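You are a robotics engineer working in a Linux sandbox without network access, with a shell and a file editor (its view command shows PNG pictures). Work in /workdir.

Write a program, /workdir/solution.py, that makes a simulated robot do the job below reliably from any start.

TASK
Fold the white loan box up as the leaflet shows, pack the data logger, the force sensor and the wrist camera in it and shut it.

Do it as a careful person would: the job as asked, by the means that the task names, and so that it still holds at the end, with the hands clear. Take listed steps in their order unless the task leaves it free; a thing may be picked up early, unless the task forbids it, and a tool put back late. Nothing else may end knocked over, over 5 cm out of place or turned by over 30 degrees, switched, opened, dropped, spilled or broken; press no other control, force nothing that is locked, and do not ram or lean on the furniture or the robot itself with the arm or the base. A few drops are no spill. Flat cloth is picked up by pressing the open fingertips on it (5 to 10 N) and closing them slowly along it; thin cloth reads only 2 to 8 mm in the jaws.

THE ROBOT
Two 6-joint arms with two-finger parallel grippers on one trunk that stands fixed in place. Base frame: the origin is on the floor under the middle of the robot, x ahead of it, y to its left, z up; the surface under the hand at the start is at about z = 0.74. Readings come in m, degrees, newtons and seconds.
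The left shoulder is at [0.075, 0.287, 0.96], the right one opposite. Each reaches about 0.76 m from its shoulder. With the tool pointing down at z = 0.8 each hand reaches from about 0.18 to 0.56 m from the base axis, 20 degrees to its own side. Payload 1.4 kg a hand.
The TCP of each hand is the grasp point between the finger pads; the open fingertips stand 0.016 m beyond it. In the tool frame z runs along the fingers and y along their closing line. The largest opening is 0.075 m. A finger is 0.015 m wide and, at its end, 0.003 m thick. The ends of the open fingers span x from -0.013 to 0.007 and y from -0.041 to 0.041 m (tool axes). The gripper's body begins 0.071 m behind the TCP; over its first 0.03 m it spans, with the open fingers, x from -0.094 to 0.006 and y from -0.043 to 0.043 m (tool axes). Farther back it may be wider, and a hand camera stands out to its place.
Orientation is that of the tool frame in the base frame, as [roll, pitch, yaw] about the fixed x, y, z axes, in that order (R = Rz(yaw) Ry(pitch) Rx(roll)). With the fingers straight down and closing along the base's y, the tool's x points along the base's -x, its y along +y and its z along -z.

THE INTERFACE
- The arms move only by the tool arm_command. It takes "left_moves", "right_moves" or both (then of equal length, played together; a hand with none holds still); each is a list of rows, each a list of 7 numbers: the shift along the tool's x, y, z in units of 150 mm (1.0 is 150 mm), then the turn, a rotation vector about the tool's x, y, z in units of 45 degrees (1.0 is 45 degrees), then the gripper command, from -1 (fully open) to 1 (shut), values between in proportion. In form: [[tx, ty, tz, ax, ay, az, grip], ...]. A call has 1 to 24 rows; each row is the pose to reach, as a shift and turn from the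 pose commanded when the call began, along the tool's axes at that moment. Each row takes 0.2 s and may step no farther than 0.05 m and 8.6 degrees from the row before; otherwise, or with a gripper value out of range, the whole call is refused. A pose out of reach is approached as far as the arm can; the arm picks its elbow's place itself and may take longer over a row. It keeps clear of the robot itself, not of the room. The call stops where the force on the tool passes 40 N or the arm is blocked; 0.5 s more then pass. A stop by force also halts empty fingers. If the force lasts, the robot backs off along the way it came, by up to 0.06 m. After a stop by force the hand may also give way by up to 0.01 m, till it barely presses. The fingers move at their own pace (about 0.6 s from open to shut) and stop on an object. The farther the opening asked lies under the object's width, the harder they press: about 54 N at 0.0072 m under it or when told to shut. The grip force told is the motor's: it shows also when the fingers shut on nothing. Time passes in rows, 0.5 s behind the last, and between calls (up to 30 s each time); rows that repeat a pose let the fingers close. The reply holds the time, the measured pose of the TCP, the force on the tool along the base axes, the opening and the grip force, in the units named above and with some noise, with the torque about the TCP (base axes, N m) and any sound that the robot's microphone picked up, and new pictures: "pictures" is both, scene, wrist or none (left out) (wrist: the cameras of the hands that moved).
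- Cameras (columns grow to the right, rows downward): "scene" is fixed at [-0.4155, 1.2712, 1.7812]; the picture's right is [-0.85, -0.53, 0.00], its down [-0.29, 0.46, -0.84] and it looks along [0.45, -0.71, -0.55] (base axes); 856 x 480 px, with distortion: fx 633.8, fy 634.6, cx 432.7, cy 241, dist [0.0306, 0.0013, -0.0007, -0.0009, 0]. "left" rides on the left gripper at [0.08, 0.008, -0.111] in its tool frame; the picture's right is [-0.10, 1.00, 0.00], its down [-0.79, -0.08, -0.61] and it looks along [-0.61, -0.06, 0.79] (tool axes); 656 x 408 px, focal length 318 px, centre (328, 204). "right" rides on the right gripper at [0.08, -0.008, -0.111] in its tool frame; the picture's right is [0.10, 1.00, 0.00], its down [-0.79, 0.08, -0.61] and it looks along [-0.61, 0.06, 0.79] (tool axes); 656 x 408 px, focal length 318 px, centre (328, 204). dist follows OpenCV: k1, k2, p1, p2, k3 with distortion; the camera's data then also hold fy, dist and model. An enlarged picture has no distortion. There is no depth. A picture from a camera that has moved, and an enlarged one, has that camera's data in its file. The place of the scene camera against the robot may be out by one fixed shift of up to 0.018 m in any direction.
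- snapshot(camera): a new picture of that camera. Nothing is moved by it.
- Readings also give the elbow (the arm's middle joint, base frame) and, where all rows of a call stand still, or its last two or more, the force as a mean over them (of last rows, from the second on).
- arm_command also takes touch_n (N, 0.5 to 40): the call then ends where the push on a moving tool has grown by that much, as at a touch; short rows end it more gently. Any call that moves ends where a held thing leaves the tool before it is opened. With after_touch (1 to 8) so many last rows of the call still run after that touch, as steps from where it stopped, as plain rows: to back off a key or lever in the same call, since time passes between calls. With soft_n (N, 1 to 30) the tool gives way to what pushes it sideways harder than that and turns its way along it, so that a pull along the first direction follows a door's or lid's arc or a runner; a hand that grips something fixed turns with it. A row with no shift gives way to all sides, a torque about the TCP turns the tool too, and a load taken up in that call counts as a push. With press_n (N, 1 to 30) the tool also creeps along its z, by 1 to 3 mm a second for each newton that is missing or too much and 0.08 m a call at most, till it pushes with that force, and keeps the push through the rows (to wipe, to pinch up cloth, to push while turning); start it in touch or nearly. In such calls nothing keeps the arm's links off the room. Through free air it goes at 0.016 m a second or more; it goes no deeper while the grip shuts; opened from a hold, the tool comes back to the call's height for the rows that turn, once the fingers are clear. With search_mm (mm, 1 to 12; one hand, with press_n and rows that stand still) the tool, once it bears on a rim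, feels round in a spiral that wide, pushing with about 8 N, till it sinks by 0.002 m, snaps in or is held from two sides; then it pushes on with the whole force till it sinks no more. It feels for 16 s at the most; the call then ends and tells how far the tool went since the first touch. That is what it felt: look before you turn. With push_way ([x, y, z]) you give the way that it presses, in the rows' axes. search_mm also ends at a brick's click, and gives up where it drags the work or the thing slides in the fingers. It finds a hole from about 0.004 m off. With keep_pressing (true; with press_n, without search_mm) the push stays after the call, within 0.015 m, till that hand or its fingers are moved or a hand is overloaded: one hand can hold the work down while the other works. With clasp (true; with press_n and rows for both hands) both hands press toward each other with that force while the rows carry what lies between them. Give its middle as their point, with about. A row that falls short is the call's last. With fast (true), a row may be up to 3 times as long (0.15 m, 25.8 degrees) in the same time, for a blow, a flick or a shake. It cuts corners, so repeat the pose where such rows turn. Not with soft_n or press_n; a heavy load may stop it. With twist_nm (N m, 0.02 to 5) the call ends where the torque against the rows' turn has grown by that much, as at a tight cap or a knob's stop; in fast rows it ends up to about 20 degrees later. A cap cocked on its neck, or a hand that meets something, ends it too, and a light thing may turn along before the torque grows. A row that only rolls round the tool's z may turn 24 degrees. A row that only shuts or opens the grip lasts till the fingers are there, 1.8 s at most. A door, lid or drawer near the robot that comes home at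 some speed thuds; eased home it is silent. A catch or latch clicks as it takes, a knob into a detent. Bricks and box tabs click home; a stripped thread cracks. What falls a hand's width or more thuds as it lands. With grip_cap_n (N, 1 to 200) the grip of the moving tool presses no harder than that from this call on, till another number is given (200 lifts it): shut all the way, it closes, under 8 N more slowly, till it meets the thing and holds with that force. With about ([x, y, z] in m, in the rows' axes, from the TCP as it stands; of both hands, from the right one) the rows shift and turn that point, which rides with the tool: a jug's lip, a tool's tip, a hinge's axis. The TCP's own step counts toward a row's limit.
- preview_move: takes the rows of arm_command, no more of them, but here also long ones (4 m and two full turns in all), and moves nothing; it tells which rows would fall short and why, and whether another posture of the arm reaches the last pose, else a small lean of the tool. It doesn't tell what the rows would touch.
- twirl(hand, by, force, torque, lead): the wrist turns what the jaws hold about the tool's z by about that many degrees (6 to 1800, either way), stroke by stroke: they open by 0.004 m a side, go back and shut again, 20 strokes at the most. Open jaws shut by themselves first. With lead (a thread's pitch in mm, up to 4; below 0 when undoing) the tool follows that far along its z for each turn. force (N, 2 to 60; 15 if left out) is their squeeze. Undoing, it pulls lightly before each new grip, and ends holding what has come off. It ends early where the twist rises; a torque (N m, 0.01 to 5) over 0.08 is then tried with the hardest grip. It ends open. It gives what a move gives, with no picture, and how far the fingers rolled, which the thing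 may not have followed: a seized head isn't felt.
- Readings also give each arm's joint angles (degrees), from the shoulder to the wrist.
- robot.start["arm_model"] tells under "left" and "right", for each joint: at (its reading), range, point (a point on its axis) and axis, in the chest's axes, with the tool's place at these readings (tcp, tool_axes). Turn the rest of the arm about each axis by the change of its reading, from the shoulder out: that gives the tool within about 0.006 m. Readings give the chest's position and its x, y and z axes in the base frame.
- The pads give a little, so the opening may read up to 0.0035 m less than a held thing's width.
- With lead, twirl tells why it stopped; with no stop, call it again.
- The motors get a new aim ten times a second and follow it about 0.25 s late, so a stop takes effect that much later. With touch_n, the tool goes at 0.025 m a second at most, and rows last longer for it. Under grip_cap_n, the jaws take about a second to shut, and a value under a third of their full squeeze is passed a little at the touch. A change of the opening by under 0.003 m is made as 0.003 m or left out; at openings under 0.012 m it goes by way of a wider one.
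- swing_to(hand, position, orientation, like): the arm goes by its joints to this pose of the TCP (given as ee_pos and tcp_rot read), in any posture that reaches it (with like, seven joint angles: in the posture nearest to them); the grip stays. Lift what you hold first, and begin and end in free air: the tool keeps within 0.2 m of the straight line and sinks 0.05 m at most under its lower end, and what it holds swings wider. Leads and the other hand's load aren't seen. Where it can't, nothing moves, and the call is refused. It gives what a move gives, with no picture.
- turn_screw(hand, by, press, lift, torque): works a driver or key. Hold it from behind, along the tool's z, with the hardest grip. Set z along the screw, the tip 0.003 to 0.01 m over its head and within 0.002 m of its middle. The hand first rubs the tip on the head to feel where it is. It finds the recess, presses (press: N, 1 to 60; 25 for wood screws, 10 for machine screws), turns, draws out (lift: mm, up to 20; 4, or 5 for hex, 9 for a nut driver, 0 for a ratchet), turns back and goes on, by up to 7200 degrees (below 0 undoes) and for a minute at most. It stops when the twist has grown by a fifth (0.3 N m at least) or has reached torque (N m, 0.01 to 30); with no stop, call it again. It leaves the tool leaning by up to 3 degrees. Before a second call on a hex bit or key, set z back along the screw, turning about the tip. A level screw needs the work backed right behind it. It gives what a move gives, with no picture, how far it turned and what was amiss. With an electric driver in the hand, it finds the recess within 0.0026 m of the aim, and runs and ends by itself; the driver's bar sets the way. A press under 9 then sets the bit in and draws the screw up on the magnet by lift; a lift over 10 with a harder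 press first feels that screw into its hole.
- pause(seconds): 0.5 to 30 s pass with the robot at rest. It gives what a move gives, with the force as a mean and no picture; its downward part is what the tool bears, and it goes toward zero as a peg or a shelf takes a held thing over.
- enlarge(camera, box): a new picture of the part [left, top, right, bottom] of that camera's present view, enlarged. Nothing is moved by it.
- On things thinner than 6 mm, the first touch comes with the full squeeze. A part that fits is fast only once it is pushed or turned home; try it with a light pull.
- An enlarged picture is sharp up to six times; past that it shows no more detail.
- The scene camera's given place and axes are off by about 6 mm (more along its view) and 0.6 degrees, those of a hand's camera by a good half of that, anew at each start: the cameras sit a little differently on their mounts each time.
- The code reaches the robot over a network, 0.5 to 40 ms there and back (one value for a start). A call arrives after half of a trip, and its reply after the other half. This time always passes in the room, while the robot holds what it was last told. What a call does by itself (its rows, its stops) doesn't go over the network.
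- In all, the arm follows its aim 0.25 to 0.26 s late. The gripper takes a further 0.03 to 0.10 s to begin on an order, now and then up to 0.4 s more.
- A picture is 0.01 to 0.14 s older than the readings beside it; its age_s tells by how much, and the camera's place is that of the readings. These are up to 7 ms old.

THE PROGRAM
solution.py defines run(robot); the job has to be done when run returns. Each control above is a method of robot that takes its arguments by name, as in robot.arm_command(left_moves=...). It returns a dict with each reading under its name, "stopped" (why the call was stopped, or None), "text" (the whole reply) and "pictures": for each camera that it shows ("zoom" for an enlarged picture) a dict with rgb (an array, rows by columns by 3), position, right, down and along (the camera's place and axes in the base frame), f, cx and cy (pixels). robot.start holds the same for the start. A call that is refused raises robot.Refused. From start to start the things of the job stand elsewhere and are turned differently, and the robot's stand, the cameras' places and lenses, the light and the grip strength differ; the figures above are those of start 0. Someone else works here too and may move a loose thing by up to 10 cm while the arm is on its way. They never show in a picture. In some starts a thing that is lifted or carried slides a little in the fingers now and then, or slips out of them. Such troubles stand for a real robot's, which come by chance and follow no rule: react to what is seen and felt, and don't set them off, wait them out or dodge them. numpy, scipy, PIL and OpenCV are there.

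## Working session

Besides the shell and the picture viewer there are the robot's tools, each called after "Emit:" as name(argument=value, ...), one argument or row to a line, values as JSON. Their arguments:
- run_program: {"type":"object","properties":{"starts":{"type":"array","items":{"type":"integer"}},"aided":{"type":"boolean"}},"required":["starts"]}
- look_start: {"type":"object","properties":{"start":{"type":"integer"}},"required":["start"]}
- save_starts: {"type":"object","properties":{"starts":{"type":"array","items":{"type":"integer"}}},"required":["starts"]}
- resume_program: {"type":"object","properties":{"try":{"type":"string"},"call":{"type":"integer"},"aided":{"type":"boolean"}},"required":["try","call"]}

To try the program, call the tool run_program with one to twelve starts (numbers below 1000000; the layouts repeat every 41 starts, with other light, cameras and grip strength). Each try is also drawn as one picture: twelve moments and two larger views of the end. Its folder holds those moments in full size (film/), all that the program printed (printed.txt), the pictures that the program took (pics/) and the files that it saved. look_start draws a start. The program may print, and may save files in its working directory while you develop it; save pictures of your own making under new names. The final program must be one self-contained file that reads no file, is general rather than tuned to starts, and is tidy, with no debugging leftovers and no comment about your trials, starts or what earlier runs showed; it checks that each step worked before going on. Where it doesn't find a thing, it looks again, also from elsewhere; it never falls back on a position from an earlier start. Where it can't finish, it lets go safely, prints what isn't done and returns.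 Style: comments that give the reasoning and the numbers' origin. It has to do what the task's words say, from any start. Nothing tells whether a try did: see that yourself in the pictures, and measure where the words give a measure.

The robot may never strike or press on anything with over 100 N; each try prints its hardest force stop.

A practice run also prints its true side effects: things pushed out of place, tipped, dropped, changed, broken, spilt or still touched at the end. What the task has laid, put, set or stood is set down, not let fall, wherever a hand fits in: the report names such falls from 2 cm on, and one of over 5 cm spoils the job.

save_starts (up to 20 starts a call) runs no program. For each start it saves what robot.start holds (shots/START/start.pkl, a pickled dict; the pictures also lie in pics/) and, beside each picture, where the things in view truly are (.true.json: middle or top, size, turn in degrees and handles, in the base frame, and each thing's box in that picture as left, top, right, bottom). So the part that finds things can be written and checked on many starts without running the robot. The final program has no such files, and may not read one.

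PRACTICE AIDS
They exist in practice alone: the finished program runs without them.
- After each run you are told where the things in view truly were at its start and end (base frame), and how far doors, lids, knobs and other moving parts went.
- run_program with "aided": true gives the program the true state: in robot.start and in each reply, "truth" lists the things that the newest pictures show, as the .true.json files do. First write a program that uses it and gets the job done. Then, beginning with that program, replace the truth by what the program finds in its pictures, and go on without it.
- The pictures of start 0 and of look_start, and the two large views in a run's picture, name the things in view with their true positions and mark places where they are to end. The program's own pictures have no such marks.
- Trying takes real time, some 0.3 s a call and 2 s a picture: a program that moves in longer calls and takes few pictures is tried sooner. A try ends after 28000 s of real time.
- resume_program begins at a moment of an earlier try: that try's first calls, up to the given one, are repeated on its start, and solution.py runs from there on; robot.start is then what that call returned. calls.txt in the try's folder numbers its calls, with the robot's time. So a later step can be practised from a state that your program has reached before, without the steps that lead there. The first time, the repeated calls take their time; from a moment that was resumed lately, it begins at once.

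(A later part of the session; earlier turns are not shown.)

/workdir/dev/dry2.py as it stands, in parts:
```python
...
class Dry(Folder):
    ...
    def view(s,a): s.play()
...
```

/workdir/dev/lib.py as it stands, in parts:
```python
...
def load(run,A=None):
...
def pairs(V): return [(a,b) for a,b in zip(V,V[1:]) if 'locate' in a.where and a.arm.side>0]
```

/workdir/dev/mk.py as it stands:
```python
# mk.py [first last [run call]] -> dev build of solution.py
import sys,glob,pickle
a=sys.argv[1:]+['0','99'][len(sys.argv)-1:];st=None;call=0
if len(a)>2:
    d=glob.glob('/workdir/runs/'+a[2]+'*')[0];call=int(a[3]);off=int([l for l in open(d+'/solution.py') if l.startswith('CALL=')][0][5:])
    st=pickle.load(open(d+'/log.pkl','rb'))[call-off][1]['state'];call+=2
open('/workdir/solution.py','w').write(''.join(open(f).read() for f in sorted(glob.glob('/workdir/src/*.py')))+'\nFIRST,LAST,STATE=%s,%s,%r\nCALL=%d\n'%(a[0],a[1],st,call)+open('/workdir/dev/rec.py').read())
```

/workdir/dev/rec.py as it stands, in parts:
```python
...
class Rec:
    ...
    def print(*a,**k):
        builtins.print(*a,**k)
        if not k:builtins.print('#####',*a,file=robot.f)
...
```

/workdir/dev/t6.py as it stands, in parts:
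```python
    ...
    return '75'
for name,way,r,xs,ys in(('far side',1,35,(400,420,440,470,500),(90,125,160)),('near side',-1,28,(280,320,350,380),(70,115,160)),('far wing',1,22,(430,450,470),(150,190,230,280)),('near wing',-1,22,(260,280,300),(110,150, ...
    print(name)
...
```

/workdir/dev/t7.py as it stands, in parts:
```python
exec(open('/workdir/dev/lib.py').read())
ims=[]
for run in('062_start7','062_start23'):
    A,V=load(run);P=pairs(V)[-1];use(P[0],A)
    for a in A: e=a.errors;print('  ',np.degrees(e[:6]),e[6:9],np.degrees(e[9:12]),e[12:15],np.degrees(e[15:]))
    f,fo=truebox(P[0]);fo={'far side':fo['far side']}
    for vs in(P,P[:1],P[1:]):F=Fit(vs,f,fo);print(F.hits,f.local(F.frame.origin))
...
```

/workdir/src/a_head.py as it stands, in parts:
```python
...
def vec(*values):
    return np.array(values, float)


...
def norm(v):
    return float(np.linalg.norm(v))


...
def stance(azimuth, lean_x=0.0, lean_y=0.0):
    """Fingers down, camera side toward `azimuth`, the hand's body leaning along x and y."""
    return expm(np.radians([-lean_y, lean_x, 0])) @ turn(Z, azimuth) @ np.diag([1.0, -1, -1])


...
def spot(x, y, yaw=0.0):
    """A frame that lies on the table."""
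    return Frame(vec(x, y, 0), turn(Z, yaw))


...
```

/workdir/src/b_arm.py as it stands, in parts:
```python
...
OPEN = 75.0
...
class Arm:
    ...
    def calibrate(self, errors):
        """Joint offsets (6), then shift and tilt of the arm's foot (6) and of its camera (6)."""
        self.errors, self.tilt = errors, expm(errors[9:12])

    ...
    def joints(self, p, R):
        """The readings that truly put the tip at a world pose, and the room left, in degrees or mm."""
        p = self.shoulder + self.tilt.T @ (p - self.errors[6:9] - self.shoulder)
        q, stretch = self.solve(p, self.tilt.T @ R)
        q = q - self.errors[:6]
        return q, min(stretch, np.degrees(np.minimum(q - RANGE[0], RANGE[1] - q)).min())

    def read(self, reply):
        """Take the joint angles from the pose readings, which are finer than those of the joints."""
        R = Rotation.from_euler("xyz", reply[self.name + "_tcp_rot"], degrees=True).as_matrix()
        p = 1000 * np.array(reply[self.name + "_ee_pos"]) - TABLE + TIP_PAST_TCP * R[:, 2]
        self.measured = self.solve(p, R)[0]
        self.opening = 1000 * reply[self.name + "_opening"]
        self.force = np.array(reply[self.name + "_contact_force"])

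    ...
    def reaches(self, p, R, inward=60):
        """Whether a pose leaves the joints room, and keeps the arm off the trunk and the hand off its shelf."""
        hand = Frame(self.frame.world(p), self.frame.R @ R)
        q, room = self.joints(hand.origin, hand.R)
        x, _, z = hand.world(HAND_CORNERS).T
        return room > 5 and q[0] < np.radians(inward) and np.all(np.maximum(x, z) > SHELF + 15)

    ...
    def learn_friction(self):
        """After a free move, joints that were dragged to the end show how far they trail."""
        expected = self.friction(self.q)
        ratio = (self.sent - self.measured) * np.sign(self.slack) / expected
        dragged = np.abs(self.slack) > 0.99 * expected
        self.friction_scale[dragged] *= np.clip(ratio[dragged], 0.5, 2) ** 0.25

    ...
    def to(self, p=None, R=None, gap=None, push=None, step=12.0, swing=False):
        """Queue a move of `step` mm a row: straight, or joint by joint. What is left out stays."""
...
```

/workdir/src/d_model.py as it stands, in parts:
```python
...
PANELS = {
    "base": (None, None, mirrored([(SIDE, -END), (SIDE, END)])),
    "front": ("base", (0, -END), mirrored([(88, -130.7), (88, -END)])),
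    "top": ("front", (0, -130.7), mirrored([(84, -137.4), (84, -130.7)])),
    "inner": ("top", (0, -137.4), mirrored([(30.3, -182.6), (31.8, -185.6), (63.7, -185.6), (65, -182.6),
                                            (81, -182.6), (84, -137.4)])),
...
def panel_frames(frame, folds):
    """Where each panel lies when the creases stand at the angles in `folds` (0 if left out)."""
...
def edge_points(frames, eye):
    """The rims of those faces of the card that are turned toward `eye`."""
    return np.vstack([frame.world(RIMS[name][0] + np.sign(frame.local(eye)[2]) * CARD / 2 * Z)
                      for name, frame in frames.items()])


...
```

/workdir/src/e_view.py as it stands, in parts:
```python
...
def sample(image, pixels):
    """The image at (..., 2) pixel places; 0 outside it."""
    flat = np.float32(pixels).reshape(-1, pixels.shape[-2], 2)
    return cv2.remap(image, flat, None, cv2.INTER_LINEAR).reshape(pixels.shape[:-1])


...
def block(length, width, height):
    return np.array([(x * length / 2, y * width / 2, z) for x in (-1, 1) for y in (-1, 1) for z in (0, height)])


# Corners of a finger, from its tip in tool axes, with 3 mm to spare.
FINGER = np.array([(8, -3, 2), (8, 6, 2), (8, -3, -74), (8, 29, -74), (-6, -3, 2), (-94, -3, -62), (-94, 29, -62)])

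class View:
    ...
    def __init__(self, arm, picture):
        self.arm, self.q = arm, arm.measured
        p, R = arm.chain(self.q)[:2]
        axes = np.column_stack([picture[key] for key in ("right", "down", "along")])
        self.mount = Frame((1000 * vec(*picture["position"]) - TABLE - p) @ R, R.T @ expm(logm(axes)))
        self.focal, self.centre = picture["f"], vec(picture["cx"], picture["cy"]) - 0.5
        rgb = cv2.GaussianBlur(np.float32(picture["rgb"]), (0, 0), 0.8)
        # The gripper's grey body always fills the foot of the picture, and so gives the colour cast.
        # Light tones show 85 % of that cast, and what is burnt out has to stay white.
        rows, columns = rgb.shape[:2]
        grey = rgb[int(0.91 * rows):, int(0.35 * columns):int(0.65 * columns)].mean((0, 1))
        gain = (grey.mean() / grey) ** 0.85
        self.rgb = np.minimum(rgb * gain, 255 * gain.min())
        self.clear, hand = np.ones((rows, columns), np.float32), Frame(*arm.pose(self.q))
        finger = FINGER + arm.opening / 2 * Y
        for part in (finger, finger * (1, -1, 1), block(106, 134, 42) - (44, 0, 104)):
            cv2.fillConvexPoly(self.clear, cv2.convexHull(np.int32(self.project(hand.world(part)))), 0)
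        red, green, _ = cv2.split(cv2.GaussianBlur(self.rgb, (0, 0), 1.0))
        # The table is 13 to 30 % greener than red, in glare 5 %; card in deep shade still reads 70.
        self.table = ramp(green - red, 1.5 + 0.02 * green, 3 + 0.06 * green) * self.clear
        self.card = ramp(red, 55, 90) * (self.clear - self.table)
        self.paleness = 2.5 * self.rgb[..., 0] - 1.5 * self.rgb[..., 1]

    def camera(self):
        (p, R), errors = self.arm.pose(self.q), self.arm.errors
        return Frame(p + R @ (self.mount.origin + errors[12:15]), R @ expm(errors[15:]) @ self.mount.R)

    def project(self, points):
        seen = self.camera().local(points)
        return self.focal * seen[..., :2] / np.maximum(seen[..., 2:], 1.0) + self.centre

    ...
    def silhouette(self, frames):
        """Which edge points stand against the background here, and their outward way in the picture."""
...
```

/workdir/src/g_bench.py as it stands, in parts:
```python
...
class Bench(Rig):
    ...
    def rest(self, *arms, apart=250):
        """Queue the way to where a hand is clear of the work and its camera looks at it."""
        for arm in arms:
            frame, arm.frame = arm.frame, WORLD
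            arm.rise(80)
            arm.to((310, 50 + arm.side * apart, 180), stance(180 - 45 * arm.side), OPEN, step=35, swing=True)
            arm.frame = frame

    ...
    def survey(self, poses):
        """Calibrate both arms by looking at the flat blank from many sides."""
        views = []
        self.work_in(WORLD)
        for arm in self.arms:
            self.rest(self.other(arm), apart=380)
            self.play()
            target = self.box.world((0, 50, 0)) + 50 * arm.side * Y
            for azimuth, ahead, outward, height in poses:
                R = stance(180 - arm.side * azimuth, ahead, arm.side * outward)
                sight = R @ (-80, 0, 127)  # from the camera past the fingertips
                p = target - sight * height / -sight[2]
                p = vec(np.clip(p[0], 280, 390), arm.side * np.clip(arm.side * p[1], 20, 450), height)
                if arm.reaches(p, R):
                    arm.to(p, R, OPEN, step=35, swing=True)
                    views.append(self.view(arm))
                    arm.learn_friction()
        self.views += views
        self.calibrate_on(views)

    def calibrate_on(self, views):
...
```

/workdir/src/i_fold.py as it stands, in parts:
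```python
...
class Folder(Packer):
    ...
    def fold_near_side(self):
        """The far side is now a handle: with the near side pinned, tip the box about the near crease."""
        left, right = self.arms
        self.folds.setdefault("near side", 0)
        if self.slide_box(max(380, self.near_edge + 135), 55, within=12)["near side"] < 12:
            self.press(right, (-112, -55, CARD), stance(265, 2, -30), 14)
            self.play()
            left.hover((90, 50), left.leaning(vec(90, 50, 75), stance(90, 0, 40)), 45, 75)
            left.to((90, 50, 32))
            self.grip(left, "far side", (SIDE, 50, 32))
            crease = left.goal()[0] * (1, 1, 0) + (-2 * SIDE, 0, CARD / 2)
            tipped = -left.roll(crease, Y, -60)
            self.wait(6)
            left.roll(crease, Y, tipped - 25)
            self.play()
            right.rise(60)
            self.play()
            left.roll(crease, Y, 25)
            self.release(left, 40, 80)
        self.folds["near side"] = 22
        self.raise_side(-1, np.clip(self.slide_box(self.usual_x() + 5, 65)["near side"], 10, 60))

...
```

View /tmp/m.png

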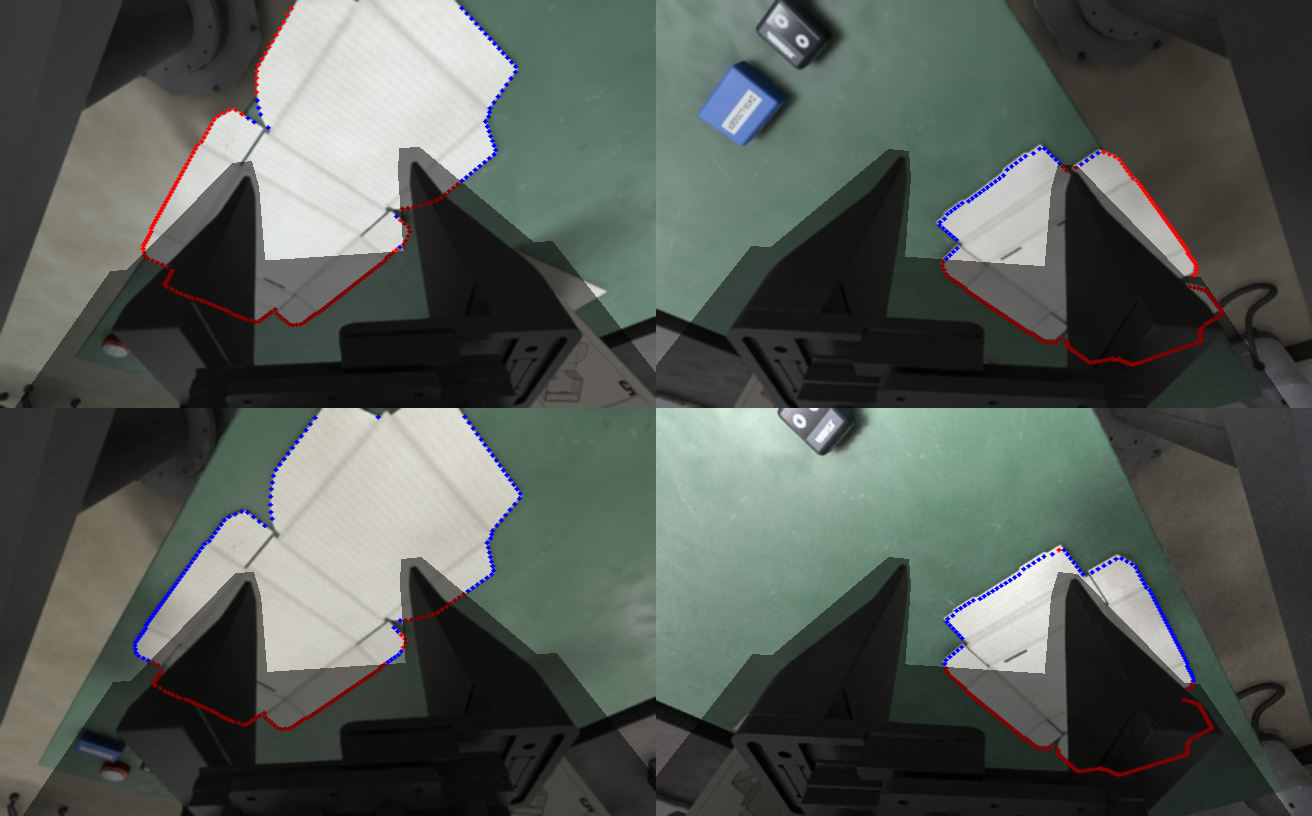

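```bash
cd /workdir; python3 - <<'E'
import re
p='src/e_view.py';s=open(p).read()
s=s.replace("FINGER = np.array([(8, -3, 2), (8, 6, 2), (8, -3, -74), (8, 29, -74), (-6, -3, 2), (-94, -3, -62), (-94, 29, -62)])",
"FINGER = np.array([(8, -3, 2), (8, 5, 2), (8, -3, -80), (8, 27, -80), (-6, -3, 2), (-94, -3, -62), (-94, 27, -62)])")
s=s.replace("block(106, 134, 42) - (44, 0, 104)","block(104, 126, 24) - (44, 0, 104)")
open(p,'w').write(s)
E
cat > dev/t8.py <<'E'
exec(open('/workdir/dev/lib.py').read())
import itertools,copy
A,V=load('062_start23');P=pairs(V)[-1]
for a in A:a.calibrate(np.zeros(18))
up={'far side':85,'near side':85}
ears={n:82 for n in PANELS if 'ear' in n and 'near side'!=n and n.endswith(' ear')}
fr=dict(front=89,top=80,inner=100)
S=[(spot(370,75),{'far side':18}),(spot(380,55),{'far side':85,'near side':20}),(spot(365,45),{**up,**ears}),(spot(370,70),{**up,**ears,**fr}),
   (spot(350,-40),{**up,**ears,**fr,'near wing':86}),(spot(375,20),{**up,**ears,**fr,'near wing':86,'far wing':86,'flap':53,'back':42,'lid':12}),(spot(375,20),{**up,**ears,**fr,'near wing':90,'far wing':90,'flap':90,'back':90,'lid':90})]
def count(v,p,R):
    v.q=v.arm.joints(vec(*p),R)[0];out=[]
    for f,fo in S:
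        F=panel_frames(f,fo);k,n=v.silhouette(F)
        out.append(int((sample(v.clear,v.project(edge_points(F,v.camera().origin)[k]))>.9).sum()) if len(k) else 0)
    return out,norm(v.camera().origin-(370,50,0))
for v in P:
    a=v.arm;print(a.name,'now',count(v,(310,50+a.side*250,180),stance(180-45*a.side)))
    res=[]
    for x,ap,z,az,lx,ly in itertools.product((300,340),(170,230,290),(170,230),(45,70,90),(-15,0),(0,15,30)):
        p,R=vec(x,50+a.side*ap,z),stance(180-az*a.side,lx,ly*a.side)
        if a.reaches(p,R):
            c,d=count(v,p,R);res.append((np.log(np.array(c)+1).mean(),(x,ap,z,az,lx,ly),c,round(d)))
    for ap in(170,230,290):
      for z in(170,230):
        for r in sorted([r for r in res if r[1][1:3]==(ap,z)])[::-1][:3]:print('  %.0f'%np.exp(r[0]),*r[1:])
E
time python3 dev/t8.py
```

```text
left now ([150, 150, 152, 127, 135, 85, 78], 452.5240268389759)
  181 (300, 170, 170, 45, -15, 30) [140, 141, 179, 178, 222, 199, 219] 395
  165 (300, 170, 170, 45, -15, 15) [134, 136, 159, 177, 219, 157, 184] 398
  163 (300, 170, 170, 70, -15, 30) [127, 126, 170, 182, 169, 175, 201] 397
  178 (300, 170, 230, 45, -15, 15) [135, 140, 176, 175, 211, 205, 219] 439
  176 (300, 170, 230, 45, -15, 0) [139, 140, 179, 183, 210, 194, 194] 439
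  176 (300, 170, 230, 45, 0, 30) [126, 122, 182, 186, 182, 218, 239] 440
  198 (300, 230, 170, 45, -15, 30) [157, 156, 184, 213, 257, 206, 230] 440
  187 (300, 230, 170, 45, 0, 30) [150, 152, 192, 207, 228, 181, 204] 445
  179 (300, 230, 170, 45, -15, 15) [152, 151, 181, 189, 239, 172, 173] 440
  202 (300, 230, 230, 45, 0, 30) [152, 160, 212, 233, 229, 190, 252] 481
  190 (300, 230, 230, 45, -15, 30) [144, 149, 180, 203, 255, 202, 215] 475
  188 (300, 230, 230, 45, -15, 15) [148, 151, 188, 190, 232, 207, 208] 478
  207 (300, 290, 170, 45, -15, 30) [171, 170, 205, 224, 277, 190, 223] 489
  201 (300, 290, 170, 45, 0, 30) [166, 171, 218, 239, 220, 172, 229] 493
  189 (300, 290, 170, 45, -15, 15) [165, 159, 208, 197, 244, 186, 168] 485
  222 (300, 290, 230, 45, -15, 30) [161, 166, 212, 237, 267, 270, 262] 520
  199 (300, 290, 230, 45, 0, 15) [174, 176, 200, 221, 197, 211, 209] 525
  195 (300, 290, 230, 45, -15, 15) [161, 161, 200, 208, 246, 197, 197] 520
right now ([143, 130, 129, 114, 131, 120, 119], 451.68119191788287)
  190 (300, 170, 170, 45, -15, 30) [168, 155, 189, 210, 193, 219, 198] 394
  190 (300, 170, 170, 45, -15, 15) [176, 160, 192, 207, 193, 208, 190] 397
  181 (300, 170, 170, 45, 0, 30) [169, 156, 212, 209, 146, 182, 194] 399
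  199 (300, 170, 230, 45, -15, 0) [173, 163, 195, 213, 231, 218, 200] 438
  194 (300, 170, 230, 45, -15, 15) [167, 159, 191, 223, 205, 218, 195] 438
  192 (300, 170, 230, 45, 0, 30) [175, 159, 224, 265, 130, 215, 199] 439
  205 (300, 230, 170, 45, -15, 30) [185, 157, 206, 222, 223, 232, 211] 439
  188 (300, 230, 170, 45, 0, 30) [170, 155, 230, 234, 180, 174, 181] 444
  185 (300, 230, 170, 45, -15, 15) [168, 160, 193, 188, 212, 197, 176] 439
  213 (300, 230, 230, 45, 0, 30) [195, 182, 230, 260, 161, 244, 231] 480
  213 (300, 230, 230, 45, -15, 15) [181, 174, 212, 223, 239, 246, 218] 477
  211 (300, 230, 230, 45, -15, 30) [174, 169, 215, 248, 211, 249, 220] 474
  206 (300, 290, 170, 45, -15, 30) [176, 162, 205, 218, 242, 238, 208] 488
  189 (300, 290, 170, 45, 0, 30) [176, 149, 220, 224, 170, 193, 197] 492
  177 (300, 290, 170, 45, -15, 15) [162, 142, 195, 182, 231, 175, 156] 484
  223 (300, 290, 230, 45, 0, 30) [190, 186, 246, 250, 202, 249, 240] 525
  220 (300, 290, 230, 45, -15, 30) [190, 174, 221, 237, 256, 241, 223] 519
  206 (300, 290, 230, 45, -15, 15) [175, 159, 212, 215, 250, 234, 208] 519
real	0m15.107s
user	0m15.003s
sys	0m0.280s
```

```bash
cd /workdir; python3 - <<'E'
p='src/g_bench.py';s=open(p).read()
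s=s.replace("""            arm.to((310, 50 + arm.side * apart, 180), stance(180 - 45 * arm.side), OPEN, step=35, swing=True)
""","""            arm.to((310, 50 + arm.side * apart, 200), stance(180 - 45 * arm.side, -12, 22 * arm.side), OPEN,
                   step=35, swing=True)
""")
s=s.replace("""                    arm.learn_friction()
        self.views += views""","""                    arm.learn_friction()
            self.rest(arm)
            views.append(self.view(arm))
        self.views += views""")
open(p,'w').write(s)
E
cat dev/dry2.py | head -60; python3 dev/dry2.py 220,600,0,0,0 130,495,0,0,0; python3 dev/mk.py
```

```text
# kinematic dry run of the integrated steps; args: near_edge,leaflet,dx,dy,dyaw ...
exec(open('/workdir/dev/lib.py').read())
import traceback,functools
from scipy.spatial.distance import cdist
@functools.lru_cache(None)
def cloud(g):
    P=[]
    for z,x0,t in((0,-5.5,2),(-15,-19,5),(-30,-33,8),(-51,-52,16),(-68,-94,24),(-74,-94,42),(-104,-94,42)):
        y=max(t,min(t,25)+g/2);P+=[(x,yy,z) for x in np.linspace(x0,6,4) for yy in np.linspace(-y,y,4)]
    P+=[(-44+28.5*np.cos(a),28.5*np.sin(a),z) for a in np.arange(8)*np.pi/4 for z in(-125,-170,-212)]
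    P+=[(88+a,b,-138+c) for a in(-14,14) for b in(-20,20) for c in(-14,14)]+[(x,0,-130) for x in(0,25,50)]
    return np.array(P)
ball=np.array([(x,y,z) for x in(-1,0,1) for y in(-1,0,1) for z in(-1,0,1) if abs(x)+abs(y)+abs(z) in(1,3)],float);ball*=35/np.linalg.norm(ball,axis=1)[:,None]
def body(a,q,g):
    p,R,P,_=a.chain(q);return np.vstack([cloud(round(g))@R.T+p]+[x+ball for x in [P[4],*np.linspace(P[3],P[2],5)]])
class Dry(Folder):
    def __init__(s,xe,leaf,dx,dy,dw):
        s.left,s.right=s.arms=arms();s.folds={};s.items={};s.inside=[];s.near_edge,s.leaflet,s.right_edge=xe,leaf,-400;s.d=dx,dy,dw;s.box=spot(380,70);s.seen={};s.time=0
        s.home()
    def home(s):
        for a in s.arms:a.restart(a.solve(vec(310,50+250*a.side,180),stance(180-45*a.side))[0]);a.measured=a.q;a.opening=75
    clicks=property(lambda s:2,lambda s,v:0)
    def play(s,**k):
        best=np.full(6,1e9);n=max(len(a.rows) for a in s.arms);s.time+=n*.2+.5*(n>0)
        for i in range(n):
            rows=[a.rows[min(i,len(a.rows)-1)] if a.rows else (a.aim,a.gap,a.q) for a in s.arms]
            A=[body(a,r[0],r[1]) for a,r in zip(s.arms,rows)];Q=[body(a,r[2],r[1]) for a,r in zip(s.arms,rows)];c=np.vstack(A+Q);q=np.vstack(Q);q=q[q[:,2]<275]
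            best=np.minimum(best,[np.hypot(np.maximum(c[:,0]-150,0),np.maximum(c[:,2]-153,0)).min(),cdist(*A).min(),cdist(*Q).min(),min(np.degrees(np.minimum(q-RANGE[0],RANGE[1]-q)).min() for r in rows for q in(r[0],r[2])),(s.leaflet+.36*q[:,2]-q[:,0])[q[:,1]>-40].min(initial=99),min(x[32:,2].min() for x in Q)])
        where=tuple('%s:%d'%(f.name,f.lineno) for f in traceback.extract_stack() if '/src/' in f.filename)
        bad=best<[10,16,16,1,-3,5]
        if bad.any() and where not in s.seen:s.seen[where]=1;print('  CLOSE',*['%s %.0f'%(n,v) for n,v,b in zip('shelf aims hands joint leaflet table'.split(),best,bad) if b],*where)
        for a in s.arms:a.rows=[];a.sent=a.aim;a.measured=a.q
    def wait(s,t): s.play();s.time+=t
    def grip(s,arm,what,p=None,**k): s.play();arm.to(p,gap=0);s.play();arm.accept()
    def locate(s): s.rest(*s.arms);s.play();s.work_in(s.box);return s.folds
    def slide_box(s,x,y,within=20): s.box=spot(x+s.d[0]*within,y+s.d[1]*25,s.d[2]*7);return s.locate()
    def view(s,a): s.play()
    def spy(s,*a): return True
for arg in sys.argv[1:]:
    print(arg);j=Dry(*eval(arg));j.items={n:spot(j.near_edge+55+95*i if j.near_edge>240 else 290+95*i,-320) for i,n in enumerate(ITEMS)}
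    for what,step in steps(j)[4:]:
        try: step();j.play()
        except Trouble as e: print('  TROUBLE',what,e,*['%s:%d'%(f.name,f.lineno) for f in traceback.extract_tb(e.__traceback__)[1:-1]]);j.home()
print('time',j.time)
220,600,0,0,0
130,495,0,0,0
  CLOSE shelf 7 fold_far_side:119 raise_side:108 overfold:23
time 518.3999999999997
```

Emit:
run_program(
  starts=[23,7,4],
  aided=true,
)

```text
start 23: the program ran to its end; ended at 667 s after 406 calls; force stops 0; side effects: loan box inner is still touched; picture: runs/063_start23/film.png
truly, at the start (base frame, m): white loan box middle [0.402, 0.118, 0.741], turned 7.0 degrees; data logger middle [0.292, -0.13, 0.75], turned -66.0 degrees; white loan box inside top [0.402, 0.12, 0.743], turned 7.0 degrees; force sensor middle [0.478, -0.267, 0.75], turned 37.0 degrees; wrist camera middle [0.465, -0.187, 0.75], turned -157.0 degrees; white loan box inner wall middle [0.421, -0.042, 0.741], turned to 0.0 degrees (shut 90.0, open 0.0); white loan box left side middle [0.292, 0.105, 0.741], turned to 0.0 degrees (shut 90.0, open 0.0); white loan box wall top middle [0.418, -0.015, 0.741], turned to -0.0 degrees (shut 90.0, open 0.0); white loan box left front ear middle [0.304, -0.001, 0.741], turned to -0.0 degrees (shut 90.0, open 0.0); white loan box left back ear middle [0.28, 0.21, 0.741], turned to 0.0 degrees (shut 90.0, open 0.0); white loan box front wall middle [0.415, 0.013, 0.741], turned to -0.0 degrees (shut 90.0, open 0.0); white loan box back wall middle [0.39, 0.224, 0.741], turned to -0.0 degrees (shut 90.0, open 0.0); white loan box left lid wing middle [0.278, 0.315, 0.741], turned to 0.0 degrees (shut 90.0, open 0.0); white loan box right front ear middle [0.525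, 0.024, 0.741], turned to -0.0 degrees (shut 90.0, open 0.0); white loan box lid middle [0.378, 0.324, 0.741], turned to 0.0 degrees (shut 90.0, open 0.0); white loan box right side middle [0.513, 0.131, 0.741], turned to 0.0 degrees (shut 90.0, open 0.0)
truly, at the end (base frame, m): white loan box middle [0.358, 0.103, 0.741], turned 0.0 degrees; data logger middle [0.296, -0.319, 0.75], turned -179.0 degrees; white loan box inside top [0.358, 0.105, 0.743], turned 0.0 degrees; force sensor middle [0.345, -0.397, 0.75], turned 33.0 degrees; wrist camera middle [0.398, -0.318, 0.75], turned -179.0 degrees; white loan box front wall middle [0.358, -0.002, 0.748], turned to 15.9 degrees (shut 90.0, open 0.0); white loan box inner wall middle [0.357, -0.027, 0.785], turned to 26.6 degrees (shut 90.0, open 0.0); white loan box wall top middle [0.357, -0.027, 0.758], turned to 51.5 degrees (shut 90.0, open 0.0); white loan box left front ear middle [0.297, 0.023, 0.77], turned to 85.2 degrees (shut 90.0, open 0.0); white loan box right front ear middle [0.419, 0.022, 0.77], turned to 85.0 degrees (shut 90.0, open 0.0); white loan box left side middle [0.268, 0.104, 0.766], turned to 81.8 degrees (shut 90.0, open 0.0); white loan box right side middle [0.448, 0.102, 0.766], turned to 82.3 degrees (shut 90.0, open 0.0); white loan box left back ear middle [0.296, 0.184, 0.77], turned to 84.8 degrees (shut 90.0, open 0.0); white loan box right back ear middle [0.422, 0.183, 0.769], turned to 84.7 degrees (shut 90.0, open 0.0); white loan box back wall middle [0.359, 0.209, 0.741], turned to -0.0 degrees (shut 90.0, open 0.0); white loan box lid flap middle [0.361, 0.407, 0.742], turned to 0.1 degrees (shut 90.0, open 0.0)
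truly, parts that move: white loan box inner wall turns from 90 (shut) to 0 (open) degrees: 0 at the start, 0 to 53.2 on the way, 26.6 at the end; white loan box left side turns from 90 (shut) to 0 (open) degrees: 0 at the start, 0 to 138.4 on the way, 81.8 at the end; white loan box wall top turns from 90 (shut) to 0 (open) degrees: -0 at the start, -0 to 96.1 on the way, 51.5 at the end; white loan box left front ear turns from 90 (shut) to 0 (open) degrees: -0 at the start, -5.5 to 145.5 on the way, 85.2 at the end; white loan box left back ear turns from 90 (shut) to 0 (open) degrees: 0 at the start, -5.7 to 144.9 on the way, 84.8 at the end; white loan box front wall turns from 90 (shut) to 0 (open) degrees: -0 at the start, -3.3 to 90.6 on the way, 15.9 at the end; white loan box back wall turns from 90 (shut) to 0 (open) degrees: -0 at the start, -4.7 to 11.5 on the way, -0 at the end; white loan box left lid wing turns from 90 (shut) to 0 (open) degrees: 0 at the start, 0 to 1.4 on the way, 1.3 at the end
Could not roll the front wall: stopped in row 5 (right hand): the held thing left the tool; the commanded pose is now the measured one
Could not seat its tabs: the tabs have not clicked into their slots
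While letting go: the right hand cannot reach [349.  18.  80.]
Could not seat its tabs: the right hand cannot reach [347.  15.  80.]
While letting go: the right hand cannot reach [348.  16.  80.]
Could not seat its tabs: the right hand cannot reach [347.  15.  80.]
While letting go: the right hand cannot reach [347.  14.  80.]
Could not seat its tabs: the right hand cannot reach [346.  12.  80.]
While letting go: the left hand cannot reach [304. 538. 228.]
While letting go: the right hand cannot reach [345.  11.  80.]
Not done: seat its tabs, fold the wings, fold the flap, stand the back wall up, pack the instruments, shut the box

start 7: the program ran to its end; ended at 688 s after 426 calls; force stops 0; side effects: none; picture: runs/063_start7/film.png
truly, at the start (base frame, m): white loan box middle [0.417, 0.23, 0.741], turned 22.0 degrees; data logger middle [0.548, -0.026, 0.75], turned -18.0 degrees; white loan box inside top [0.416, 0.231, 0.743], turned 22.0 degrees; force sensor middle [0.464, -0.225, 0.75], turned -74.0 degrees; wrist camera middle [0.409, -0.051, 0.75], turned 137.0 degrees; white loan box left side middle [0.314, 0.188, 0.741], turned to 0.0 degrees (shut 90.0, open 0.0); white loan box left back ear middle [0.274, 0.286, 0.741], turned to 0.0 degrees (shut 90.0, open 0.0); white loan box left front ear middle [0.355, 0.088, 0.741], turned to -0.0 degrees (shut 90.0, open 0.0); white loan box back wall middle [0.377, 0.328, 0.741], turned to -0.0 degrees (shut 90.0, open 0.0); white loan box front wall middle [0.457, 0.131, 0.741], turned to -0.0 degrees (shut 90.0, open 0.0); white loan box wall top middle [0.468, 0.105, 0.741], turned to -0.0 degrees (shut 90.0, open 0.0); white loan box inner wall middle [0.478, 0.08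, 0.741], turned to -0.0 degrees (shut 90.0, open 0.0); white loan box right side middle [0.52, 0.272, 0.741], turned to -0.0 degrees (shut 90.0, open 0.0); white loan box left lid wing middle [0.244, 0.387, 0.741], turned to 0.0 degrees (shut 90.0, open 0.0); white loan box lid middle [0.339, 0.422, 0.741], turned to -0.0 degrees (shut 90.0, open 0.0); white loan box right back ear middle [0.48, 0.37, 0.741], turned to 0.0 degrees (shut 90.0, open 0.0)
truly, at the end (base frame, m): white loan box middle [0.365, 0.223, 0.742], turned -6.0 degrees; data logger middle [0.517, -0.321, 0.75], turned 0.0 degrees; white loan box inside top [0.366, 0.224, 0.743], turned -6.0 degrees; force sensor middle [0.32, -0.32, 0.75], turned -85.0 degrees; wrist camera middle [0.417, -0.322, 0.75], turned 90.0 degrees; white loan box left back ear middle [0.311, 0.309, 0.77], turned to 84.3 degrees (shut 90.0, open 0.0); white loan box left lid wing middle [0.285, 0.442, 0.742], turned to 1.3 degrees (shut 90.0, open 0.0); white loan box back wall middle [0.376, 0.328, 0.741], turned to -0.0 degrees (shut 90.0, open 0.0); white loan box lid middle [0.386, 0.429, 0.741], turned to 0.0 degrees (shut 90.0, open 0.0); white loan box left side middle [0.276, 0.231, 0.766], turned to 81.6 degrees (shut 90.0, open 0.0); white loan box right back ear middle [0.435, 0.297, 0.769], turned to 83.7 degrees (shut 90.0, open 0.0); white loan box lid flap middle [0.395, 0.525, 0.742], turned to 0.0 degrees (shut 90.0, open 0.0); white loan box right lid wing middle [0.486, 0.422, 0.742], turned to 1.3 degrees (shut 90.0, open 0.0); white loan box right side middle [0.455, 0.214, 0.766], turned to 82.9 degrees (shut 90.0, open 0.0); white loan box inner wall middle [0.356, 0.13, 0.803], turned to 28.0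 degrees (shut 90.0, open 0.0); white loan box left front ear middle [0.297, 0.149, 0.77], turned to 85.8 degrees (shut 90.0, open 0.0)
truly, parts that move: white loan box left side turns from 90 (shut) to 0 (open) degrees: 0 at the start, -0.1 to 137.9 on the way, 81.6 at the end; white loan box left back ear turns from 90 (shut) to 0 (open) degrees: 0 at the start, -5 to 144.8 on the way, 84.3 at the end; white loan box left front ear turns from 90 (shut) to 0 (open) degrees: -0 at the start, -4.8 to 145.5 on the way, 85.8 at the end; white loan box back wall turns from 90 (shut) to 0 (open) degrees: -0 at the start, -4.2 to 11.8 on the way, -0 at the end; white loan box front wall turns from 90 (shut) to 0 (open) degrees: -0 at the start, -3.2 to 90.6 on the way, 51.7 at the end; white loan box wall top turns from 90 (shut) to 0 (open) degrees: -0 at the start, -0 to 97.2 on the way, 56 at the end; white loan box inner wall turns from 90 (shut) to 0 (open) degrees: -0 at the start, -0 to 52.3 on the way, 28 at the end; white loan box right side turns from 90 (shut) to 0 (open) degrees: -0 at the start, -0 to 140.1 on the way, 82.9 at the end
Could not roll the front wall: stopped in row 5 (right hand): the held thing left the tool; the commanded pose is now the measured one
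Could not seat its tabs: the right hand cannot reach [371.  74.  49.]
Could not seat its tabs: the right hand cannot reach [368. 108.  50.]
Could not seat its tabs: the right hand cannot reach [354. 141.  65.]
Could not seat its tabs: the right hand cannot reach [354. 141.  65.]
Not done: seat its tabs, fold the wings, fold the flap, stand the back wall up, pack the instruments, shut the box

start 4: the program ran to its end; ended at 738 s after 467 calls; force stops 0; side effects: none; picture: runs/063_start4/film.png
truly, at the start (base frame, m): white loan box middle [0.369, 0.035, 0.741], turned 4.0 degrees; data logger middle [0.492, -0.329, 0.75], turned -32.0 degrees; white loan box inside top [0.369, 0.036, 0.743], turned 4.0 degrees; force sensor middle [0.393, -0.226, 0.75], turned -33.0 degrees; wrist camera middle [0.626, -0.217, 0.75], turned 170.0 degrees; white loan box back wall middle [0.362, 0.141, 0.741], turned to -0.0 degrees (shut 90.0, open 0.0); white loan box left side middle [0.258, 0.028, 0.741], turned to 0.0 degrees (shut 90.0, open 0.0); white loan box left back ear middle [0.252, 0.133, 0.741], turned to 0.0 degrees (shut 90.0, open 0.0); white loan box front wall middle [0.376, -0.071, 0.741], turned to -0.0 degrees (shut 90.0, open 0.0); white loan box right side middle [0.48, 0.042, 0.741], turned to 0.0 degrees (shut 90.0, open 0.0); white loan box left front ear middle [0.265, -0.079, 0.741], turned to -0.0 degrees (shut 90.0, open 0.0); white loan box right back ear middle [0.473, 0.147, 0.741], turned to 0.0 degrees (shut 90.0, open 0.0); white loan box lid middle [0.356, 0.242, 0.741], turned to 0.0 degrees (shut 90.0, open 0.0); white loan box wall top middle [0.377, -0.099, 0.741], turned to -0.0 degrees (shut 90.0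, open 0.0); white loan box left lid wing middle [0.255, 0.238, 0.741], turned to 0.0 degrees (shut 90.0, open 0.0); white loan box inner wall middle [0.379, -0.127, 0.741], turned to 0.0 degrees (shut 90.0, open 0.0)
truly, at the end (base frame, m): white loan box middle [0.36, -0.007, 0.742], turned -2.0 degrees; data logger middle [0.492, -0.329, 0.75], turned -32.0 degrees; white loan box inside top [0.36, -0.005, 0.743], turned -2.0 degrees; force sensor middle [0.294, -0.316, 0.75], turned -48.0 degrees; wrist camera middle [0.389, -0.315, 0.75], turned -177.0 degrees; white loan box inner wall middle [0.355, -0.142, 0.787], turned to 17.9 degrees (shut 90.0, open 0.0); white loan box wall top middle [0.355, -0.136, 0.761], turned to 42.0 degrees (shut 90.0, open 0.0); white loan box front wall middle [0.356, -0.111, 0.75], turned to 19.3 degrees (shut 90.0, open 0.0); white loan box left front ear middle [0.296, -0.086, 0.77], turned to 82.6 degrees (shut 90.0, open 0.0); white loan box right front ear middle [0.418, -0.091, 0.77], turned to 82.4 degrees (shut 90.0, open 0.0); white loan box left side middle [0.27, -0.003, 0.766], turned to 81.8 degrees (shut 90.0, open 0.0); white loan box right side middle [0.45, -0.01, 0.766], turned to 81.5 degrees (shut 90.0, open 0.0); white loan box lid flap middle [0.372, 0.297, 0.742], turned to 0.1 degrees (shut 90.0, open 0.0); white loan box left back ear middle [0.3, 0.077, 0.77], turned to 84.8 degrees (shut 90.0, open 0.0); white loan box right back ear middle [0.427, 0.076, 0.77], turned to 75.7 degrees (shut 90.0, open 0.0); white loan box back wall middle [0.364, 0.1, 0.742], turned to -0.0 degrees (shut 90.0, open 0.0)
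truly, parts that move: white loan box back wall turns from 90 (shut) to 0 (open) degrees: -0 at the start, -3 to 11.4 on the way, -0 at the end; white loan box left side turns from 90 (shut) to 0 (open) degrees: 0 at the start, 0 to 139.2 on the way, 81.8 at the end; white loan box left back ear turns from 90 (shut) to 0 (open) degrees: 0 at the start, -6.8 to 145.2 on the way, 84.8 at the end; white loan box front wall turns from 90 (shut) to 0 (open) degrees: -0 at the start, -3.5 to 90.6 on the way, 19.3 at the end; white loan box right side turns from 90 (shut) to 0 (open) degrees: 0 at the start, 0 to 139.6 on the way, 81.5 at the end; white loan box left front ear turns from 90 (shut) to 0 (open) degrees: -0 at the start, -6.7 to 145.7 on the way, 82.6 at the end; white loan box right back ear turns from 90 (shut) to 0 (open) degrees: 0 at the start, -7.3 to 144.7 on the way, 75.7 at the end; white loan box lid turns from 90 (shut) to 0 (open) degrees: 0 at the start, -0.5 to 11.6 on the way, 0 at the end
Could not roll the front wall: stopped in row 5 (right hand): the held thing left the tool; the commanded pose is now the measured one
While letting go: a move fell short
Could not seat its tabs: the tabs have not clicked into their slots
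Could not seat its tabs: the tabs have not clicked into their slots
Could not seat its tabs: the tabs have not clicked into their slots
Could not seat its tabs: the tabs have not clicked into their slots
Not done: seat its tabs, fold the wings, fold the flap, stand the back wall up, pack the instruments, shut the box
```

```bash
cd /workdir; n=$(grep -n fold_front runs/063_start23/trace.txt | head -1 | cut -d: -f1); tail -n +$((n-4)) runs/063_start23/trace.txt | head -60 | cut -c1-230
```

```text
289 t502 fold_ear/release l[-43 79 33] e[0 -1 -2] F[2 -2 -1] o29.8 |[3 7 2] 1/0 lbe=86 ls=82
290 t504 work l[-41 78 74] e[2 -2 -1] F[0 0 -2] o29.8 |[3 7 2] 1/0
291 t507 locate/view |[3 7 2] 1/0 fw=0
   fit 280 1.00 [365.  47.  -0.] -2 ns=79 nfe=74
296 t513 fold_front/grip l[87 48 19] e[-5 0 -3] F[0 0 2] o45.3 |[6 7 2] 1/0
297 t514 fold_front/grip l[87 47 21] e[-1 -1 -1] F[3 -1 0] o2.2 |[6 7 2] 1/0 rs=89
299 t516 work/fold_front l[88 49 63] e[0 2 -3] F[0 -1 -2] o2.2 |[7 5 33] 2/9 rs=80
300 t521 work/fold_front r[-1 -163 12] e[-1 0 2] F[0 0 3] o0.0 |[6 5 33] 1/10
301 t524 work/fold_front l[83 48 17] e[-4 1 -3] F[0 -1 18] o2.2 |[4 6 5] 1/2 fw=9 iw=4 rs=90 wt=4
302 t526 work/fold_front l[83 48 17] e[-4 1 -3] F[0 3 18] o2.2 r[2 -143 63] e[2 2 3] F[-1 -2 -4] o0.0 |[4 6 5] 1/2 fw=37 iw=7 wt=8
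303 t528 work/fold_front l[83 47 17] e[-4 0 -4] F[-1 2 19] o2.2 r[-3 -95 75] e[-3 5 5] F[-1 -2 2] o45.3 |[4 6 2] 1/0 fw=84 lfe=88 rfe=89
304 t530 fold_front/insist l[83 46 18] e[-4 -1 -3] F[0 3 17] o2.2 r[-4 -76 73] e[-4 7 5] F[-2 -4 2] o45.3 |[4 6 1] 1/0 fw=91 iw=12 lfe=92 wt=14
305 t531 fold_front/insist l[83 47 17] e[-4 0 -4] F[1 3 17] o2.2 r[-5 -65 59] e[-5 6 1] F[-2 -1 6] o45.6 |[4 6 1] 1/0 iw=14 lfe=95 wt=39
306 t532 fold_front/insist l[83 47 17] e[-4 0 -4] F[1 3 18] o2.2 r[-5 -61 47] e[-5 6 1] F[-1 -2 7] o45.6 |[4 6 1] 1/0 lfe=98 ls=84 wt=63
307 t534 fold_front/insist l[83 47 17] e[-4 0 -4] F[-3 3 18] o2.2 r[-4 -60 37] e[-4 7 0] F[-1 -5 7] o38.1 |[4 6 1] 1/0 lfe=95 ls=90 wt=90
308 t536 work/fold_front r[-2 -66 22] e[-2 6 5] F[0 -2 3] o27.0 |[4 6 2] 1/0 iw=53 lfe=92 wt=95 STOP stopped in row 5 (right hand): the held thing left the tool; the commanded pose is now the measured one[]
##### Could not roll the front wall: stopped in row 5 (right hand): the held thing left the tool; the commanded pose is now the measured one
309 t537 let_go/regain |[4 6 2] 1/0
310 t538 let_go/regain |[4 6 2] 1/0
311 t538 let_go/release l[450 92 20] e[-1 1 -7] F[1 0 -1] o32.2 |[3 7 1] 1/0 fw=89 lfe=90
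312 t540 work/let_go l[450 151 77] e[-1 0 -3] F[3 0 -1] o32.2 |[4 6 2] 1/0
313 t542 let_go/release r[359 -20 24] e[-2 -2 -6] F[1 0 -2] o57.0 |[2 16 2] 1/0 fw=56 iw=28 lfe=86 ls=82 rfe=86 rs=82 wt=55
314 t544 work/let_go r[359 -78 78] e[-2 0 -2] F[2 2 -1] o57.0 |[3 8 2] 1/0 fw=39 iw=24 wt=47
315 t546 locate/view |[3 4 2] 1/0
   fit 173 0.96 [362.  39.  -0.] -1 ns=79 front=87
320 t553 slide_box/drag l[364 191 0] e[-2 2 -2] F[0 1 12] o0.0 r[357 -79 -1] e[-2 -4 -3] F[1 0 10] o0.0 |[7 25 2] 1/0 iw=29 wt=58
321 t554 slide_box/drag l[367 209 1] e[-1 -13 1] F[-1 -4 7] o0.0 r[357 -77 -2] e[-11 -28 -1] F[-2 -7 11] o0.0 |[8 37 2] 1/0 fw=36 iw=32 wt=64
322 t556 slide_box/drag l[369 219 1] e[0 -12 1] F[-2 -3 7] o0.0 r[357 -76 -2] e[-18 -46 -1] F[-3 -9 12] o0.0 |[9 45 2] 1/0 fw=42 wt=62
323 t558 slide_box/drag l[369 217 61] e[0 -2 1] F[0 -1 -2] o0.0 r[359 -77 58] e[2 -1 -2] F[0 0 -1] o0.0 |[9 45 2] 1/0 fw=44 iw=28 wt=55
324 t561 locate/view |[9 45 2] 1/0
   fit 196 0.98 [366.  79.   0.] -1 ns=78 ffe=75
329 t567 fold_front/grip l[87 48 19] e[-5 0 -3] F[1 1 1] o44.6 |[5 5 2] 1/0
330 t568 fold_front/grip l[86 47 18] e[-2 -1 -4] F[3 -1 -1] o2.2 |[4 5 2] 1/0 rs=89
332 t570 work/fold_front l[86 49 59] e[0 2 -4] F[-1 -1 -2] o1.9 |[4 4 32] 1/9 rs=80
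333 t575 work/fold_front r[-2 -163 11] e[-2 0 1] F[0 -1 2] o0.0 |[4 4 33] 1/10
334 t578 work/fold_front l[82 50 14] e[-4 3 -3] F[0 1 18] o1.9 |[1 5 1] 1/0 rs=88
335 t580 work/fold_front l[82 49 14] e[-4 2 -3] F[-1 1 17] o1.9 r[1 -136 71] e[1 9 11] F[0 0 -2] o0.0 |[1 5 1] 1/0
336 t582 work/fold_front l[82 48 15] e[-4 1 -3] F[-1 3 17] o1.9 r[-3 -93 75] e[-3 7 5] F[-2 -1 1] o45.0 |[1 5 1] 1/0
337 t584 fold_front/insist l[82 47 15] e[-5 0 -3] F[0 4 18] o1.9 r[-2 -71 74] e[-2 12 6] F[-1 -2 2] o45.0 |[1 5 1] 1/0 fw=53 iw=31 wt=69
338 t585 fold_front/insist l[82 48 15] e[-5 1 -3] F[1 3 17] o1.9 r[-1 -59 68] e[-1 11 9] F[-1 -2 8] o44.6 |[1 5 1] 1/0 fw=64 iw=33 lfe=104 ls=85 wt=76
339 t586 fold_front/insist l[82 48 15] e[-5 1 -3] F[-2 3 18] o2.2 r[-1 -45 64] e[-1 21 17] F[-2 -3 12] o47.1 |[1 5 1] 1/0 fw=75 lfe=116 ls=90 rfe=101
340 t587 fold_front/insist l[82 48 15] e[-5 1 -3] F[-1 3 18] o2.2 r[-2 -46 63] e[-2 20 16] F[-1 -1 15] o46.8 |[1 5 1] 1/0
341 t587 fold_front/insist l[82 48 15] e[-5 1 -3] F[0 4 17] o2.2 r[-3 -46 62] e[-3 20 15] F[0 -1 17] o46.5 |[1 5 1] 1/0
342 t589 fold_front/insist l[82 48 14] e[-5 1 -3] F[-1 2 19] o2.2 r[-1 -41 56] e[-1 27 19] F[-4 -3 12] o38.1 |[1 5 1] 1/0 fw=80 rfe=107 wt=73
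343 t590 fold_front/insist l[82 48 14] e[-5 1 -3] F[-1 4 17] o2.2 r[-1 -41 54] e[-1 26 18] F[-2 -3 17] o37.8 |[2 5 1] 1/0
344 t590 fold_front/insist l[82 48 14] e[-5 1 -3] F[-1 4 18] o2.2 r[-2 -41 54] e[-2 26 17] F[-2 -1 19] o37.8 |[2 5 1] 1/0
345 t593 work/fold_front r[0 -42 49] e[0 30 32] F[-3 -3 18] o26.0 |[2 5 1] 1/0 fw=84 lfe=112 rfe=111 wt=71
346 t594 fold_front/release l[83 47 16] e[-3 0 -2] F[-3 1 7] o2.2 r[3 -53 50] e[3 25 33] F[-1 2 11] o6.2 |[2 5 1] 1/0 fw=86 lfe=106 ls=88
347 t595 fold_front/release l[82 48 11] e[-4 1 -7] F[0 0 0] o40.0 |[2 5 1] 1/0 ls=90 rs=91
348 t599 fold_front/click_tabs l[-59 219 199] e[1 -1 -1] F[1 0 1] o75.0 |[2 5 1] 1/0 wt=74
349 t600 fold_front/click_tabs r[1 -57 45] e[-1 14 -3] F[-2 0 8] o6.2 |[2 5 1] 1/0 fw=80 iw=38 lfe=94 rfe=97 wt=79
350 t601 click_tabs/release r[2 -62 48] e[-1 9 -1] F[0 0 3] o6.2 |[3 1 2] 1/0 fw=78 lfe=89 rfe=89
351 t602 click_tabs/release r[3 -64 48] e[0 8 0] F[0 1 3] o25.4 |[3 -7 2] 2/0 fw=75 rs=89 wt=77
352 t603 work r[0 -66 56] e[-2 -13 3] F[1 2 2] o50.2 |[1 -15 1] 1/0 fw=66 iw=35 ls=87 rs=87 wt=74
353 t606 locate/view |[3 -5 2] 2/0 fw=51 iw=28 lfe=86 wt=55
   fit 129 0.95 [363.  76.   0.] -0 ns=79 nfe=78 front=93
358 t612 work/seat_front r[-3 -82 19] e[-3 -4 1] F[0 0 2] o40.0 |[7 32 2] 1/0 fw=4 iw=30 ls=82 rfe=85 rs=82 wt=70
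359 t613 seat_front/click_tabs r[0 -80 16] e[0 -2 -2] F[1 0 1] o6.2 |[6 52 2] 1/0 fw=16 iw=27 wt=54
360 t614 seat_front/click_tabs r[-1 -84 4] e[-1 14 -11] F[-1 -1 4] o6.2 |[6 52 2] 1/0 fw=0 iw=30 wt=73
361 t615 click_tabs/release r[-2 -95 8] e[-2 3 -7] F[-1 0 1] o6.2 |[4 42 2] 2/0 fw=3 wt=70
```

```bash
cd /workdir; python3 - <<'E'
import pickle
log=pickle.load(open('runs/063_start23/log.pkl','rb'))
print(log[308][1]['text'][:1500])
print([k for k in log[308][1]])
E
grep -n "stopped" dev/ctl0.py dev/p1.py | head; grep -l "left the tool" runs/*/printed.txt runs/*/*.txt | sort -u | head -20; sed -n 305,311p runs/063_start23/calls.txt | cut -c1-200
```

```text
clock: 536.0
left_ee_pos: [0.454, 0.1077, 0.7742]
left_tcp_rot: [-177.0, 28.7, 93.3]
left_contact_force: [-2.5, 1.0, 3.7]
left_ft_torque: [-0.07, -0.4, 0.0]
left_opening: 0.0022
left_grip_force: 55.7
left_joint angles: [20.6, 43.9, 0.0, 92.6, 34.0, 62.7, -64.4]
left_elbow: [0.2501, 0.228, 1.15]
right_ee_pos: [0.3614, -0.0033, 0.7822]
right_tcp_rot: [174.9, 11.0, 179.6]
right_contact_force: [-0.3, -1.5, 3.4]
right_ft_torque: [0.05, 0.0, -0.03]
right_opening: 0.027
right_grip_force: 2.0
right_joint angles: [42.0, 40.9, 0.0, 94.9, 32.6, 93.6, 41.6]
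right_elbow: [0.203, -0.1711, 1.1601]
right joints allow a turn about the tool's z of: [70.0, -160.0]
chest position: [-0.0002, 0.0, 0.9599]
chest axes: [[1.0, 0.0, 0.0002], [0.0, 1.0, 0.0], [-0.0002, 0.0, 1.0]]
stopped in row 5 (right hand): the held thing left the tool; the commanded pose is now the measured one
['stopped', 'text', 'clock', 'left_ee_pos', 'left_tcp_rot', 'left_contact_force', 'left_ft_torque', 'left_opening', 'left_grip_force', 'left_joint angles', 'left_elbow', 'right_ee_pos', 'right_tcp_rot', 'right_contact_force', 'right_ft_torque', 'right_opening', 'right_grip_force', 'right_joint angles', 'right_elbow', "right joints allow a turn about the tool's z of", 'chest position', 'chest axes', 'stopped in row 5 (right hand)', 'truth', 'pictures', 'where', 'state']
dev/ctl0.py:71:            if r['stopped'] or 'out of reach' in r['text']:
runs/063_start23/printed.txt
runs/063_start23/trace.txt
runs/063_start4/printed.txt
runs/063_start4/trace.txt
runs/063_start7/printed.txt
runs/063_start7/trace.txt
305 531.2 s arm_command
306 532.4 s arm_command
307 533.7 s arm_command
308 536.0 s arm_command
309 536.7 s swing_to
310 537.5 s swing_to
311 538.4 s arm_command
```

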